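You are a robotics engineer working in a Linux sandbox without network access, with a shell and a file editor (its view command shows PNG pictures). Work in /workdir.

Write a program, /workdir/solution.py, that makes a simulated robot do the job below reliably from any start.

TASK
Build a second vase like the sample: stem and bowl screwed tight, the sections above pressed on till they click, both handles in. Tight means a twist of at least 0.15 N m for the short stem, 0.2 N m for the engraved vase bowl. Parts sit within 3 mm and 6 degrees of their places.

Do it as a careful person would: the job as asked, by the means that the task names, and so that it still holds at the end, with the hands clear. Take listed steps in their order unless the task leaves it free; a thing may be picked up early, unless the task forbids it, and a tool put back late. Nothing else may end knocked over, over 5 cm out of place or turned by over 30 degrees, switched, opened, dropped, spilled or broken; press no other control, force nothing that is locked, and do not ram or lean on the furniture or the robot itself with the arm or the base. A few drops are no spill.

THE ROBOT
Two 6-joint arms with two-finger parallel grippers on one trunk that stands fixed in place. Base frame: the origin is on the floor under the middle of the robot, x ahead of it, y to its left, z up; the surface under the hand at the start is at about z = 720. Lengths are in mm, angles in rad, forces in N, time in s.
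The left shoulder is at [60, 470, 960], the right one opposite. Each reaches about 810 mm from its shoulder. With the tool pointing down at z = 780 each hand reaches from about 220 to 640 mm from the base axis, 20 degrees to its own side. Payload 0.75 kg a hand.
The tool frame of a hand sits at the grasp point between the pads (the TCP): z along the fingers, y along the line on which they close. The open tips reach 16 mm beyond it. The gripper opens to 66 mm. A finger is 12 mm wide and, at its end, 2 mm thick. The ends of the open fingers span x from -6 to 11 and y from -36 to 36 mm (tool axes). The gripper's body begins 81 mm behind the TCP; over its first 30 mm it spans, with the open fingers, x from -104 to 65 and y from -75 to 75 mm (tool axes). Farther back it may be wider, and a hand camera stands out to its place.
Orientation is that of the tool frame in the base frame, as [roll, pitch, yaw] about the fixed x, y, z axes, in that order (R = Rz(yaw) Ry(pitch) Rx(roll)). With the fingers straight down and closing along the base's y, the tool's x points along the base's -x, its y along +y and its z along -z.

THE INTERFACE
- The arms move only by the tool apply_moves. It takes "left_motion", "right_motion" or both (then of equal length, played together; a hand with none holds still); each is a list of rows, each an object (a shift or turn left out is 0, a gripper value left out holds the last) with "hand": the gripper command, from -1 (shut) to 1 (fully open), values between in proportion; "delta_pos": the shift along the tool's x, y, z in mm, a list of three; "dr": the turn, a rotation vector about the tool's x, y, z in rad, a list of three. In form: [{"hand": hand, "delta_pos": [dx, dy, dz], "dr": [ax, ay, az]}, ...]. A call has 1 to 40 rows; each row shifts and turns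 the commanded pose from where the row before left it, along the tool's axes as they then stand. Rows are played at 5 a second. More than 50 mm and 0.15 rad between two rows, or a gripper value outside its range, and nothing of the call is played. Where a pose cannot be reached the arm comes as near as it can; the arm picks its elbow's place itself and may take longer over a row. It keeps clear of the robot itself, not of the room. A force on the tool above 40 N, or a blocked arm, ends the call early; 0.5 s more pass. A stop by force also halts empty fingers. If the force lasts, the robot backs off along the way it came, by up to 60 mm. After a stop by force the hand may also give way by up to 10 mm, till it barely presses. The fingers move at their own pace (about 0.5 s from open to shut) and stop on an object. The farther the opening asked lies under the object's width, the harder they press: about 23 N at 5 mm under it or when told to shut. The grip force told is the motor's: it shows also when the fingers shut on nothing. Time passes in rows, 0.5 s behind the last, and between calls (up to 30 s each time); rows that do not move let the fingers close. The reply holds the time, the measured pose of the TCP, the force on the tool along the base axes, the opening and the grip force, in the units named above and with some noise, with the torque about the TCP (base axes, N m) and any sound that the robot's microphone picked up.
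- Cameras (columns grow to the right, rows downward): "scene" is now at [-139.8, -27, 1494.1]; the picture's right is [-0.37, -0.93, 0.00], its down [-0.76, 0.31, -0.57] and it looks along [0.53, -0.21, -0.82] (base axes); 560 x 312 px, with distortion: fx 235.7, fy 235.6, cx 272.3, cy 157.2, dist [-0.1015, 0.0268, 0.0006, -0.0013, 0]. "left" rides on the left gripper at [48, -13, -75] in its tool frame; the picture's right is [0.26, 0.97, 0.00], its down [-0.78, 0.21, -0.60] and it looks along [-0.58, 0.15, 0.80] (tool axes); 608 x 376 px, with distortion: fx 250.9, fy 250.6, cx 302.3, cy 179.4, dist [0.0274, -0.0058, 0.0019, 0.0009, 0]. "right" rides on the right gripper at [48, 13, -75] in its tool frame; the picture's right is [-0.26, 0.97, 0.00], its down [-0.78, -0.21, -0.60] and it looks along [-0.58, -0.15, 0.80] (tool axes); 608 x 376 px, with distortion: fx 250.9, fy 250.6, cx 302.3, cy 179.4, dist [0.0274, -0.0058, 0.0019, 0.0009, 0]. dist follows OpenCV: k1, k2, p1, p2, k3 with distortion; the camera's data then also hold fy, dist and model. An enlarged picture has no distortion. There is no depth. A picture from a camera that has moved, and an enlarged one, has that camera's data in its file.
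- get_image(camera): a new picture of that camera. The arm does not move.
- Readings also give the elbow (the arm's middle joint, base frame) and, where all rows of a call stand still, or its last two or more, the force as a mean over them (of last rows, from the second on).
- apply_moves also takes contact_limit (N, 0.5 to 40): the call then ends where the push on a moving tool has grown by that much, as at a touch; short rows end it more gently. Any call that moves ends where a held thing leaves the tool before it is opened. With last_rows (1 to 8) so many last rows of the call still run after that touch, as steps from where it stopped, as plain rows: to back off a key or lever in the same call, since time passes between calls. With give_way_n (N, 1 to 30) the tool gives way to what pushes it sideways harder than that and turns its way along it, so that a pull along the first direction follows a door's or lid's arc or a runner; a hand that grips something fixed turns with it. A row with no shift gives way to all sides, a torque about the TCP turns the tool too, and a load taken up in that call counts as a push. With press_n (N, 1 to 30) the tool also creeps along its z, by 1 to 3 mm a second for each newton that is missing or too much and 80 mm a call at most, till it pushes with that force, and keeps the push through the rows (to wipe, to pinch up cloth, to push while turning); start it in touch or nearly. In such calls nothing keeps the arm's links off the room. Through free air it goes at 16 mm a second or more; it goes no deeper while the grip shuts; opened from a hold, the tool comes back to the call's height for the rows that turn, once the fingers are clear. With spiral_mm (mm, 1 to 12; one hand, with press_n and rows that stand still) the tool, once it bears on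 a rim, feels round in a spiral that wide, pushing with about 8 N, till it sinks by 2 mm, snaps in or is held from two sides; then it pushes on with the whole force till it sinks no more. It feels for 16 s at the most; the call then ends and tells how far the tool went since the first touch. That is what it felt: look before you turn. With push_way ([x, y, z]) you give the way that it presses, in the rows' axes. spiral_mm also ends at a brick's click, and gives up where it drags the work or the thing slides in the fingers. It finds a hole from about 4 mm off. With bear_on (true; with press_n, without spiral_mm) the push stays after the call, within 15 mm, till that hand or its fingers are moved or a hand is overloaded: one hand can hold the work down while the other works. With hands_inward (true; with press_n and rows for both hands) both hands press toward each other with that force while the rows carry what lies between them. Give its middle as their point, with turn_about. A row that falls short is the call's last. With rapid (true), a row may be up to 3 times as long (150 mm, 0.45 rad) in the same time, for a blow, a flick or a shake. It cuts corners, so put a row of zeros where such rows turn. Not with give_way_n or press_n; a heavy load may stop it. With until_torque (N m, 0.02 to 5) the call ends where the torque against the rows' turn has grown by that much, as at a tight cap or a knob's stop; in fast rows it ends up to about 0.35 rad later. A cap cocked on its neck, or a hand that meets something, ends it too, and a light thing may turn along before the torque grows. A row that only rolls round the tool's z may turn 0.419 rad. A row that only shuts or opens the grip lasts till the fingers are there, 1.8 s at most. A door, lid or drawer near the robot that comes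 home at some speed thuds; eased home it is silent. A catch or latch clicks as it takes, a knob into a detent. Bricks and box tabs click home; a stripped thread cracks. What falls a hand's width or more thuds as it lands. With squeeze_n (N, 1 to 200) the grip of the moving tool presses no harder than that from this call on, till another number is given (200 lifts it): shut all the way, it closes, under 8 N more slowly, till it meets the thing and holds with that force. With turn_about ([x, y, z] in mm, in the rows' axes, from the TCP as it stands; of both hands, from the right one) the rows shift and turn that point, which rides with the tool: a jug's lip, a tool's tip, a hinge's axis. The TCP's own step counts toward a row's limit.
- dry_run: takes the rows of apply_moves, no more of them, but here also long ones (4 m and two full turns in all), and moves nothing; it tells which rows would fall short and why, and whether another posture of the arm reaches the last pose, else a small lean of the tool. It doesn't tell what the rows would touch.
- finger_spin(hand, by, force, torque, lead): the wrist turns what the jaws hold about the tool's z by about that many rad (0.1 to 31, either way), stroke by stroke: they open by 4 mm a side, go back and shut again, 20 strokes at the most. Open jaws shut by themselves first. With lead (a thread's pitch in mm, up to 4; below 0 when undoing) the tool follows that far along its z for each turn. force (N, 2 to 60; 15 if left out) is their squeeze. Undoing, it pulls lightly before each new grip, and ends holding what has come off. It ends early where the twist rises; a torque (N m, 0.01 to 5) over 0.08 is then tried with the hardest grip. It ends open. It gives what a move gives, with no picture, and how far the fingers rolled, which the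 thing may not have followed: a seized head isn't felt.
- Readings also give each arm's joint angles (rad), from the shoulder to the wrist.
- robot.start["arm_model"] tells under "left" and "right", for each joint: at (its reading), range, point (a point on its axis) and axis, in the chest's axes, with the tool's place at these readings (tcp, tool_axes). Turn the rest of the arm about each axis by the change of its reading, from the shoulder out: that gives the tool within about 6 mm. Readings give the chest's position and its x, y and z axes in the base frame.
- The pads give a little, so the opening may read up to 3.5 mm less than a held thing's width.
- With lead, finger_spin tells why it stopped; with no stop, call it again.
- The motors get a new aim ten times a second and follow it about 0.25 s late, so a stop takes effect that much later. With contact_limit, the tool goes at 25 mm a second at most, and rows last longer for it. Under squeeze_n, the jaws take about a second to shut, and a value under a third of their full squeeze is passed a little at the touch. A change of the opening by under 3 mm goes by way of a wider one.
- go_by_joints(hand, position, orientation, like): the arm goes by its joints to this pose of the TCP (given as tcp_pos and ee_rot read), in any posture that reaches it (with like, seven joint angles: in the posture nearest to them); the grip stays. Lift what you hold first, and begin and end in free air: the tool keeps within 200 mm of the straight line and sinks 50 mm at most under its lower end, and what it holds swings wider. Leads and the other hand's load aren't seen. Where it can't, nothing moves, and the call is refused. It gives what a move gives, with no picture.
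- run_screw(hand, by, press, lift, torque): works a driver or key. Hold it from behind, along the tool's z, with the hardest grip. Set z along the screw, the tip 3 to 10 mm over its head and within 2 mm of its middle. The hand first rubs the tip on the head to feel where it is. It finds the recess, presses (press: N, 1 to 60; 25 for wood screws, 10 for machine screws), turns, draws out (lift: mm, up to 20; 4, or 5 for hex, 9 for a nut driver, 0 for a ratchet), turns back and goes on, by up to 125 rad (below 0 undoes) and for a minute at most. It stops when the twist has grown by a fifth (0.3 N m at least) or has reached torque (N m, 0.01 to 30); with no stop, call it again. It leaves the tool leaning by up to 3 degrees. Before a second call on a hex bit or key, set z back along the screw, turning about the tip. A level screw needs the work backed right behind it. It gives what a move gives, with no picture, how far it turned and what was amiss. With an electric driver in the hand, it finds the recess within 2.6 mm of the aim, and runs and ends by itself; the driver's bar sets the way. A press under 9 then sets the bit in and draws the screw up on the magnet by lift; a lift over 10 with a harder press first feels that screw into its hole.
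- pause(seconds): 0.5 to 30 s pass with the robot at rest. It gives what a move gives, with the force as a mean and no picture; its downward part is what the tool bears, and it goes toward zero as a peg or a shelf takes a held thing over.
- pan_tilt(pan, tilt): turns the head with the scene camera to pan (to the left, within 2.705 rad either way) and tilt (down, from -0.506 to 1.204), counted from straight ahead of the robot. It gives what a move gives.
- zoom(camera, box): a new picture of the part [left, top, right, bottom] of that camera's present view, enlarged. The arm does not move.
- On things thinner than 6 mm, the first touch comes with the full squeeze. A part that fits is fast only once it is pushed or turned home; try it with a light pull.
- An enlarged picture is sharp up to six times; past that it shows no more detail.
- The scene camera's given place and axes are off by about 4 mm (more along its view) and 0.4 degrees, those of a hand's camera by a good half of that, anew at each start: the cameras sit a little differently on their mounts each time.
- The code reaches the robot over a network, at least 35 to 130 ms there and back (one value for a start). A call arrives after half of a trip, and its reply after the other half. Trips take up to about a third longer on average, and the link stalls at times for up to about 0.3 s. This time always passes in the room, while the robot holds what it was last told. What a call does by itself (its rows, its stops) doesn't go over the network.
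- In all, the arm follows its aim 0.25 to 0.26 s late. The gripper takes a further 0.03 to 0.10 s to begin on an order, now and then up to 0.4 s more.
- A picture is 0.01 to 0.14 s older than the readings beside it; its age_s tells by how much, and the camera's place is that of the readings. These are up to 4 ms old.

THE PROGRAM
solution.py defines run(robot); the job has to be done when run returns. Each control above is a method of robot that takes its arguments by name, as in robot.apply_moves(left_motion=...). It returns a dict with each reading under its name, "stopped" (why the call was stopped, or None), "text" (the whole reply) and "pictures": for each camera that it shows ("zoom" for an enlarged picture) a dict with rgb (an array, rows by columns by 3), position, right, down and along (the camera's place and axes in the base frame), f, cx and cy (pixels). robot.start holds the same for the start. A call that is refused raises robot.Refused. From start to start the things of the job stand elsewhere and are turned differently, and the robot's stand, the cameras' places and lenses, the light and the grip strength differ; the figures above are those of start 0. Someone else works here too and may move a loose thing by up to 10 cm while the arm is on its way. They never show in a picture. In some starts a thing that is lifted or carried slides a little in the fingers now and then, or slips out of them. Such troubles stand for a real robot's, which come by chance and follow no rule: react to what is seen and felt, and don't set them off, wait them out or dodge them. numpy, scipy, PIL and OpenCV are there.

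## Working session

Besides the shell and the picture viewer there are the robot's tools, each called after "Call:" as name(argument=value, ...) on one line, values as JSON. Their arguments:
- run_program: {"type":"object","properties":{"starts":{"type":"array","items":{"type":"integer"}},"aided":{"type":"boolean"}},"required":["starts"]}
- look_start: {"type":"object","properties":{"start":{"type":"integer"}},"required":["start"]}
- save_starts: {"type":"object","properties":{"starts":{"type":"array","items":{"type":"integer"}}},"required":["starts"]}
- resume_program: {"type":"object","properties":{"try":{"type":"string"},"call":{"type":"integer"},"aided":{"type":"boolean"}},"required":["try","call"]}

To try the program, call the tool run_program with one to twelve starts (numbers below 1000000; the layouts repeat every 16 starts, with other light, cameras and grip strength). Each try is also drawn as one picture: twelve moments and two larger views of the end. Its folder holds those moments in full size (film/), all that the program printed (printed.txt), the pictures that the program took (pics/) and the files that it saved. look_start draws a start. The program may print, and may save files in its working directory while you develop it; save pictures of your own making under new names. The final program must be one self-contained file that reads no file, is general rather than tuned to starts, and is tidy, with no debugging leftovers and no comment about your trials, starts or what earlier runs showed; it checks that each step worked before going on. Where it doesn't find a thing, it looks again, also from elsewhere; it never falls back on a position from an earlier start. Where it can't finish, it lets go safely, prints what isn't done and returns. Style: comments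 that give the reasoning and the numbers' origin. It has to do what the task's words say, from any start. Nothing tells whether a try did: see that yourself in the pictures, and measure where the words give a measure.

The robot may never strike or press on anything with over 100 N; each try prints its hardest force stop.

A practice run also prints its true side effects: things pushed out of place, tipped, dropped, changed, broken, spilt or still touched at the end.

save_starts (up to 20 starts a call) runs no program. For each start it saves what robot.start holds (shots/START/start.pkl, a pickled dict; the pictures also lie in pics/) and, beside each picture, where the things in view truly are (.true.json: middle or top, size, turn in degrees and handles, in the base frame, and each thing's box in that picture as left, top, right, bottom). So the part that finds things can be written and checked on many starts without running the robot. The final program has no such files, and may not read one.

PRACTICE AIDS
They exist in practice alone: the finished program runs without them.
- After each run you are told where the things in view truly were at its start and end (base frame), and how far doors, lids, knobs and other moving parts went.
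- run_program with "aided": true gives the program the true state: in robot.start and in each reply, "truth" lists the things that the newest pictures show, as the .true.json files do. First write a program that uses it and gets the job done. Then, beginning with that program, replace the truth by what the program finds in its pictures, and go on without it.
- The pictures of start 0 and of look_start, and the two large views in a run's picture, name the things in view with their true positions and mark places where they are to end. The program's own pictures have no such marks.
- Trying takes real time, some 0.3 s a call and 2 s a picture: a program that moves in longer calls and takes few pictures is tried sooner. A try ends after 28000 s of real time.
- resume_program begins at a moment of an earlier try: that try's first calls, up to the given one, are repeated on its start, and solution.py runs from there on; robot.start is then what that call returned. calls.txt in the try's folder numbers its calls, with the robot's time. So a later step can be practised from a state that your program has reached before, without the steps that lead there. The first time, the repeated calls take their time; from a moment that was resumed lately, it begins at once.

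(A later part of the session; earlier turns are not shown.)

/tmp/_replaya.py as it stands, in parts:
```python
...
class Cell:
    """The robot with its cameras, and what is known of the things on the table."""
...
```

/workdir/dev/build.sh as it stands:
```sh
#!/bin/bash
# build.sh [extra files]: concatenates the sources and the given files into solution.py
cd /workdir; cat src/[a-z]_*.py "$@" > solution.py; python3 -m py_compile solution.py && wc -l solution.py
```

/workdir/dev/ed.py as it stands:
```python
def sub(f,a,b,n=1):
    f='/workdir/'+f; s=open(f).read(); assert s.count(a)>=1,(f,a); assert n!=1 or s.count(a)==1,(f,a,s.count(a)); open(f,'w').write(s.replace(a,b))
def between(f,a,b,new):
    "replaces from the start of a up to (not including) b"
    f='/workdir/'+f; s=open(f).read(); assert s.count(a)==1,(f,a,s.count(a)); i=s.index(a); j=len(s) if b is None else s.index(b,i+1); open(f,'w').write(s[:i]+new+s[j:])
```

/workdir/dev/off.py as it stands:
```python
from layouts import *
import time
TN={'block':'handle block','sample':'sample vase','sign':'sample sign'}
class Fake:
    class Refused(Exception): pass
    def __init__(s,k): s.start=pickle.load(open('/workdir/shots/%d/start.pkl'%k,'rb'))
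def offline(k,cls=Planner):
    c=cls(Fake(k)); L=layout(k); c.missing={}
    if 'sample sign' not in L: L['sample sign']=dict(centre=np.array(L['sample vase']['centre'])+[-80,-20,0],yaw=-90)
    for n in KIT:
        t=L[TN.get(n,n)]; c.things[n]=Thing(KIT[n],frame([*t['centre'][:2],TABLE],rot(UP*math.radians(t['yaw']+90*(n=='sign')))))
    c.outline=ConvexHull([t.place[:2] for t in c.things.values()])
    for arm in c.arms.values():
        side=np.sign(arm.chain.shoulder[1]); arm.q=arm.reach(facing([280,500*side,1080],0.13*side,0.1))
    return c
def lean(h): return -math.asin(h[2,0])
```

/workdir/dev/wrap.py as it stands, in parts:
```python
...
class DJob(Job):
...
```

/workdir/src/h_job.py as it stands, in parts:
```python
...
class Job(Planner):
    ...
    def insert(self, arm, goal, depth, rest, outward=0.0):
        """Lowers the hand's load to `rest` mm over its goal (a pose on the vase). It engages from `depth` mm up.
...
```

```bash
cd /workdir; cat dev/drops.py; cat dev/t45.py; cat dev/t28.py; sed -n 1,149p src/e_arm.py
```

```text
# ---- practice only: lets parts fall on purpose, somewhere along the way
_travel = Arm.travel
def _drops(s):
    if not hasattr(s, 'drops'):
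        rng = s.chance = np.random.default_rng(int(10 * abs(sum(s.robot.start['left_tcp_pos']))))
        s.drops = [[12], [13], [13], [12, 13]][rng.integers(4)] + [0] * (rng.random() < 0.3) + [int(rng.integers(1, 10))] * (rng.random() < 0.6)
        s.drops = [k - 2 * (k > 9) for k in s.drops]; print('drops', s.drops)
    return s.drops
def _dropping(s, goal, posts, **k):
    c = s.cell; drops = _drops(c)
    if s.held is not None and s.held.shape is not BLOCK and not s.askew and 'foot' in c.things:
        n = 0 if s.held is c.vase else len(c.vase.pieces)
        if n in drops and (n == 0 or s.held.shape is (HANDLE if n > 9 else SHAPES[ORDER[n]])):
            path = s.skim(goal, posts)
            if path is not None:
                drops.remove(n); path = paced(path, 18); thing = s.held
                s.follow(path[:max(int(len(path) * c.chance.uniform(0.25, 0.85)), 2)])
                log(' DROP', n, thing.place.round(), 'vase', c.vase.place.round()); s.let_go(OPEN); c.miss(thing); c.call('pause', seconds=2)
                raise Trouble('dropped on purpose')
    return _travel(s, goal, posts, **k)
Arm.travel = _dropping
import sys,time; RUN,step=sys.argv[1:3]; sys.argv=['x',RUN,step]
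exec(open('/workdir/dev/pic.py').read())
st,pose=pickle.load(open('/tmp/handle%s.pkl'%RUN[-2:],'rb')); job=CUR[0]=thaw(job.robot,st); job.things['handle']=Thing([(HANDLE,np.eye(4))],pose)
for w in (0,):
    job.whim=w; t=time.time()
    g=job.grasps('handle',pose,job.posts('handle'))
    try: p=job.pickup('handle'); r='%s cost %.1f at %s'%(p.arm.hand,p.cost,apply(p.tool,[PAD,0,TIP-3.5]).round())
    except Trouble as e: r=e
    b=job.plan('block',job.grasps('block',job.things['block'].pose,job.posts('block')),job.resting_places('block')).cost
    print(RUN[-2:],w,len(g),'easiest %.1f'%job.easiest('handle',job.posts('handle')),'without block %.1f'%job.easiest('handle',job.posts('handle','block')),r,'block %.1f'%b,'%.0fs'%(time.time()-t))
job.whim=0; B=job.things['block']
print(' block',B.place.round(),round(heading(B.pose[:3,0]),2),'grasps',len(job.grasps('block',B.pose,job.posts('block'))),'without handle',len(job.grasps('block',B.pose,job.posts('block','handle'))),'no posts',len(job.grasps('block',B.pose,job.posts(*job.things))),'places',len(job.resting_places('block')),len(job.free_places('block',22,job.posts('block'))),'sign',job.things['sign'].place.round(),'vase',job.vase.place.round())
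from dry import *
import copy
rng=np.random.default_rng(int(sys.argv[1]))
class HJob(IJob):
    def meeting(s,name,giver,*a):
        r=Job.meeting(s,name,giver,*a)
        if giver.held is not None: s.line.append('meet%.1f'%(r[0]))
        return r
    def watch(s,*a): return Job.watch(s,*a)
def clone(c):
    memo={id(v):v for v in [*PARTS.values(),SIGN,c.robot]}
    return copy.deepcopy(c,memo)
bad=total=0
for k in map(int,sys.argv[2:]):
    c=offline(k,HJob); 
    for what,step,*args in c.steps():
        name=args[0] if step.__name__=='add' else 'handle' if step.__name__=='add_handle' else 'foot' if step.__name__=='prepare' else None
        if name and PARTS[name] in RESTS:
            shape=PARTS[name]; rests=[r for r in RESTS[shape] if r[2,2]<0.99]; rest=rests[rng.integers(len(rests))]
            d=clone(c); d.line=[]; t=time.time()
            if name=='handle':
                src=d.things['block'].place; d.things['block'].pieces.pop(); thing=Thing([(HANDLE,np.eye(4))],np.eye(4))
                for _ in range(2):
                    a=d.free_socket(d.right)[1]
                    if a>0.3: d.vase.pose=d.vase.pose@frame(R=rot(-UP*a))
            else:
                thing=d.things[name]; src=thing.place.copy(); d.vacated+=thing.posts()
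            for _ in range(1000):
                P=src+(c.vase.place-src)*rng.uniform(0,1)+rng.normal(0,35,3); P[2]=TABLE; thing.pose=frame(P,rot(UP*rng.uniform(0,6.3)))@rest
                if P[0]>225 and distance(placed(shape.balls,thing.pose),c.posts(name)[2:]).min()>-3: break
            d.things[name]=thing
            for a in d.arms.values(): d.park(a)
            def logged():
                try: getattr(d,step.__name__)(*args)
                except Trouble as e: d.line.append('!![%s %s]'%(e,'<'.join(f.name for f in traceback.extract_tb(e.__traceback__)[::-1][:3]))); raise
            keep=d.recover
            try:
                with contextlib.redirect_stdout(None): d.persist(lambda *a: logged(),*args)
            except Trouble: d.line.append('FAILED'); bad+=1
            total+=1
            line=[x for i,x in enumerate(d.line) if x not in d.line[:i] and not x.startswith('(^')]
            near=min(((distance(placed(shape.balls,frame(P)@rest),o.posts()).min(),n) for n,o in c.things.items() if n!=name))
            if any('!!' in x for x in line) or 'v' in os.environ: print(name,'tilt %.0f'%math.degrees(math.acos(rest[2,2])),'L%d'%k,P[:2].round(),'near',near[1],round(near[0]),' '.join(line)[:330],'| %.0fs'%(time.time()-t),flush=True)
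        c.persist(step,*args)
print('failed',bad,'of',total)


# ---------------------------------------------------------------- arms

JOINTS = [0, 1, 3, 4, 5, 6]     # the third of the seven readings is no joint
OPEN = 66.0
FULL = 200      # the squeeze that stands for no limit
# A joint comes to rest at its command + SAG - PLAY after rising and at + SAG + PLAY after
# falling (rad; friction and gravity, measured with steps in free air). Every move refines both.
SAG = 0.001 * vec(0, 18, 9, -0.5, 0.5, 0)
PLAY = 0.001 * vec(5.5, 12.5, 7.5, 2.5, 2.5, 5.5)
SCATTER = 0.001 * vec(1.3, 1.5, 2.2, 2.5, 3.5, 3.0)     # of that rest, from move to move
STIFFNESS = 1000 * vec(43, 265, 227, 10, 37, 10.4)     # N mm per rad that a joint is held off its command
# Balls (centre in the tool frame, radius) that cover the hand: rail, housing, camera, wrist.
HAND_BALLS = np.array([(0, y, -106, 33) for y in (-52, -18, 18, 52)] + [
    (-78, 0, -108, 35), (-42, 0, -122, 25), (51, 0, -79, 25), (0, 0, -152, 35), (0, 0, -200, 42)], float)
# The same for one finger, with y counted outward from its pad.
FINGER_BALLS = np.array([(3.5, 1, 11, 7), (2, 4, -1, 10), (-6, 9, -14, 10), (8, 9, -14, 10), (-9, 13, -30, 13), (9, 13, -30, 13),
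                         (-9, 17, -54, 18), (17, 17, -52, 18)], float)
PAD, TIP = 3.5, 16.0            # the middle of the pads (tool x) and their tips (tool z)
SWEEP = vec(550, 550, 450, 200, 200, 110)       # how far each joint moves the hand, in mm per rad


class Trouble(Exception):
    """A step that went wrong."""


class Chain:
    """The kinematics of one arm, from the robot's own model."""

    def __init__(self, start, hand):
        model = start['arm_model'][hand]
        chest = frame(start['chest position'], Rotation.from_matrix(np.transpose(start['chest axes'])).as_matrix())
        self.at, self.range = np.array(model['at'])[JOINTS], np.array(model['range'])[JOINTS]
        self.points = apply(chest, np.array(model['point'])[JOINTS])
        self.axes = unit(np.array(model['axis'])[JOINTS] @ chest[:3, :3].T)
        self.tool = chest @ frame(model['tcp'], Rotation.from_matrix(np.transpose(model['tool_axes'])).as_matrix())
        self.shoulder = self.points[1]
        self.upper, self.fore = norm(self.points[2] - self.points[1]), norm(self.points[4] - self.points[2])
        self.wrist = norm(self.tool[:3, 3] - self.points[4])

    def links(self, q):
        """The tool's pose and each joint's point and axis, for one posture or a stack of them."""
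        q = np.asarray(q)
        turns = Rotation.from_rotvec(((q - self.at)[..., None] * self.axes).reshape(-1, 3)).as_matrix().reshape(*q.shape, 3, 3)
        R, t = np.broadcast_to(np.eye(3), q.shape[:-1] + (3, 3)), np.zeros(q.shape[:-1] + (3,))
        points, axes = np.empty(q.shape + (3,)), np.empty(q.shape + (3,))
        for i in range(6):
            points[..., i, :], axes[..., i, :] = R @ self.points[i] + t, R @ self.axes[i]
            R = R @ turns[..., i, :, :]
            t = points[..., i, :] - R @ self.points[i]
        T = np.zeros(q.shape[:-1] + (4, 4))
        T[..., :3, :3], T[..., :3, 3], T[..., 3, 3] = R, t, 1
        return T @ self.tool, points, axes

    def pose(self, q):
        return self.links(q)[0]

    def jacobian(self, q, point=None):
        T, points, axes = self.links(q)
        arms = (T[..., None, :3, 3] if point is None else point) - points
        return T, np.swapaxes(np.concatenate([np.cross(axes, arms), axes], -1), -1, -2)

    def solve(self, poses, guesses):
        """The postures for a stack of poses, by Newton's method; NaN where it fails."""
        q, scale = np.array(guesses, float), vec(1, 1, 1, 200, 200, 200)
        busy = np.flatnonzero(np.isfinite(q).all(1))
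        for _ in range(16):
            if len(busy) == 0:
                break
            now, J = self.jacobian(q[busy])
            error, J = difference(poses[busy], now) * scale, J * scale[:, None]
            step = np.linalg.solve(J.swapaxes(1, 2) @ J + 1e-3 * np.eye(6), J.swapaxes(1, 2) @ error[..., None])[..., 0]
            q[busy] += step * 0.5 / np.maximum(np.abs(step).max(1, keepdims=True), 0.5)
            busy = busy[np.abs(error).max(1) > 0.1]
        q[busy] = np.nan
        return q

    def guess(self, poses):
        """Elbow-up postures near a stack of poses; NaN beyond the arm's length."""
        wrist = poses[:, :3, 3] - self.wrist * poses[:, :3, 2] - self.shoulder
        stretch = np.linalg.norm(wrist, axis=1) / (self.upper + self.fore)
        half = np.arccos(np.minimum(stretch, 1))
        slope = np.arctan2(np.hypot(wrist[:, 0], wrist[:, 1]), wrist[:, 2])
        crank = 0.197       # the elbow sits 60 mm ahead of the 300 mm upper arm
        q = np.c_[heading(wrist), slope - half - crank, 2 * half + crank, np.zeros((len(poses), 3))]
        hand = self.axes[0][2] * vec(1, 0, 0, 1, 0, 1) + vec(0, 1, 1, 0, 1, 0)      # the left arm is the right one's mirror image
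        q[:, 3:] = Rotation.from_matrix(self.pose(q * hand)[:, :3, :3].swapaxes(1, 2) @ poses[:, :3, :3]).as_euler('ZYZ')
        return np.where(stretch[:, None] < 0.997, q * hand, np.nan)


def distance(balls, posts):
    """From each ball (centre, radius) to the nearest of the posts (x, y, radius, top); below 0 inside."""
    posts = np.reshape(posts, (-1, 4))
    side = np.hypot(balls[..., 0:1] - posts[:, 0], balls[..., 1:2] - posts[:, 1]) - posts[:, 2]
    above = balls[..., 2:3] - posts[:, 3]
    return np.where((side > 0) & (above > 0), np.hypot(side, above), np.maximum(side, above)).min(-1) - balls[..., 3]


def between_balls(first, second):
    """The least distance between two sets of balls, or between two stacks of sets."""
    first, second = first[..., :, None, :], second[..., None, :, :]
    return (np.linalg.norm(first[..., :3] - second[..., :3], axis=-1) - first[..., 3] - second[..., 3]).min((-1, -2))


def hand_balls(gap):
    return np.vstack([(FINGER_BALLS + [0, gap / 2, 0, 0]) * [1, side, 1, 1] for side in (1, -1)] + [HAND_BALLS])


def paced(path, step):
    """Postures along a path (its start left out) that are about `step` mm apart, and closer at both ends."""
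    run = np.r_[0, np.cumsum(np.abs(np.diff(path, axis=0)) @ SWEEP)]
    part = np.linspace(0, 1, int(0.7 * run[-1] / step) + 4)[1:]
    eased = run[-1] * (0.5 * part + 0.5 * np.sin(part * math.pi / 2) ** 2)
    return np.transpose([np.interp(eased, run, joint) for joint in np.transpose(path)])


class Arm:
    """One arm: its calibration, and moves that allow for its soft, sticky joints."""

    def __init__(self, cell, hand):
        self.cell, self.hand = cell, hand
        start = cell.robot.start
        self.chain = Chain(start, hand)
        self.offsets, self.base = np.zeros(6), np.zeros(3)      # true = read + offsets, then shifted by base
        self.sightings = []
        self.friction = np.c_[SAG, PLAY]
        self.doubt = np.array([np.diag([sag, 0.2 * play]) ** 2 for sag, play in zip(0.001 + 0.25 * np.abs(SAG), PLAY)])
        self.held, self.hold, self.width = None, None, 0.0      # the Thing in the fingers, its pose in the tool frame, the gap
        self.way = None                                         # in which the big joints last went while settling
        self.take(start)
        self.aim, self.command = self.q.copy(), self.chain.pose(self.q)
        self.mount = self.first_mount = inverse(self.command) @ View(start['pictures'][hand]).pose

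    def take(self, reply):
        def value(name):
            return reply[f'{self.hand}_{name}']
        read = frame(value('tcp_pos'), Rotation.from_euler('xyz', value('ee_rot')).as_matrix())
        # Joints are read in steps of 0.1 degree, the TCP to 0.1 mm: together they tell more than either.
        q = np.array(value('joint angles'))[JOINTS]
        T, J = self.chain.jacobian(q)
        weight = vec(0.15, 0.15, 0.15, 0.002, 0.002, 0.002) ** -2.0
        self.q = q + np.linalg.solve(J.T @ (J * weight[:, None]) + np.eye(6) / 0.0006 ** 2, J.T @ (weight * difference(read, T)))
        self.gap, self.shut, self.torque = value('finger_gap'), value('grasp_force') > 3, np.array(value('ft_torque'))
        if self.held is not None:
            self.held.pose = self.tool @ self.hold

    # -- where the tool truly is
```

```bash
cd /workdir; export OMP_NUM_THREADS=1 OPENBLAS_NUM_THREADS=1; python3 - <<'E'
import sys; sys.path.insert(0,'/workdir/dev')
from ed import *
between('dev/drops.py',"        s.drops = [[12]","    return s.drops","""        s.drops = [int(k) for k in rng.choice(np.arange(1, 10), 2, replace=False)] + [int(rng.integers(10, 12))] * (rng.random() < 0.7) + [0] * (rng.random() < 0.2)
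        print('drops', s.drops)
""")
open('/workdir/dev/drops.py','a').write('''
_tour, _call = Cell.tour, DJob.call
def _capped_tour(s, views):
    try: _tour(s, views)
    except Trouble:
        s.failed = getattr(s, 'failed', 0) + 1
        if s.failed > 0 and s.step: raise RuntimeError('cut short: search failed')
        raise
def _capped_call(s, name, **k):
    if s.ncalls > 1250: raise RuntimeError('cut short: too many calls')
    return _call(s, name, **k)
Cell.tour, DJob.call = _capped_tour, _capped_call
''')
E
dev/build.sh dev/wrap.py dev/drops.py; rm -rf dev/src_v038; cp -r src dev/src_v038; cd dev; timeout 100 python3 dry.py 10 | cut -c1-400
```

```text
2893 solution.py
10 foot:l-0.00/0.0 >[389 110] col >[365 249] bead:l-0.40/1.5 (^73/65) (w240,0.44) ste (w240,0.44) (w270,0.44) bow (^99/94) (w240,0.44) ban (^150/140) sho (^163/156) col neck:l-0.20/1.0 kno mou (^278/272) handle:r0.55/0.9 turn3.1 handle:r0.55/1.4 | 20s cpu, 381 calls 3223 rows
```

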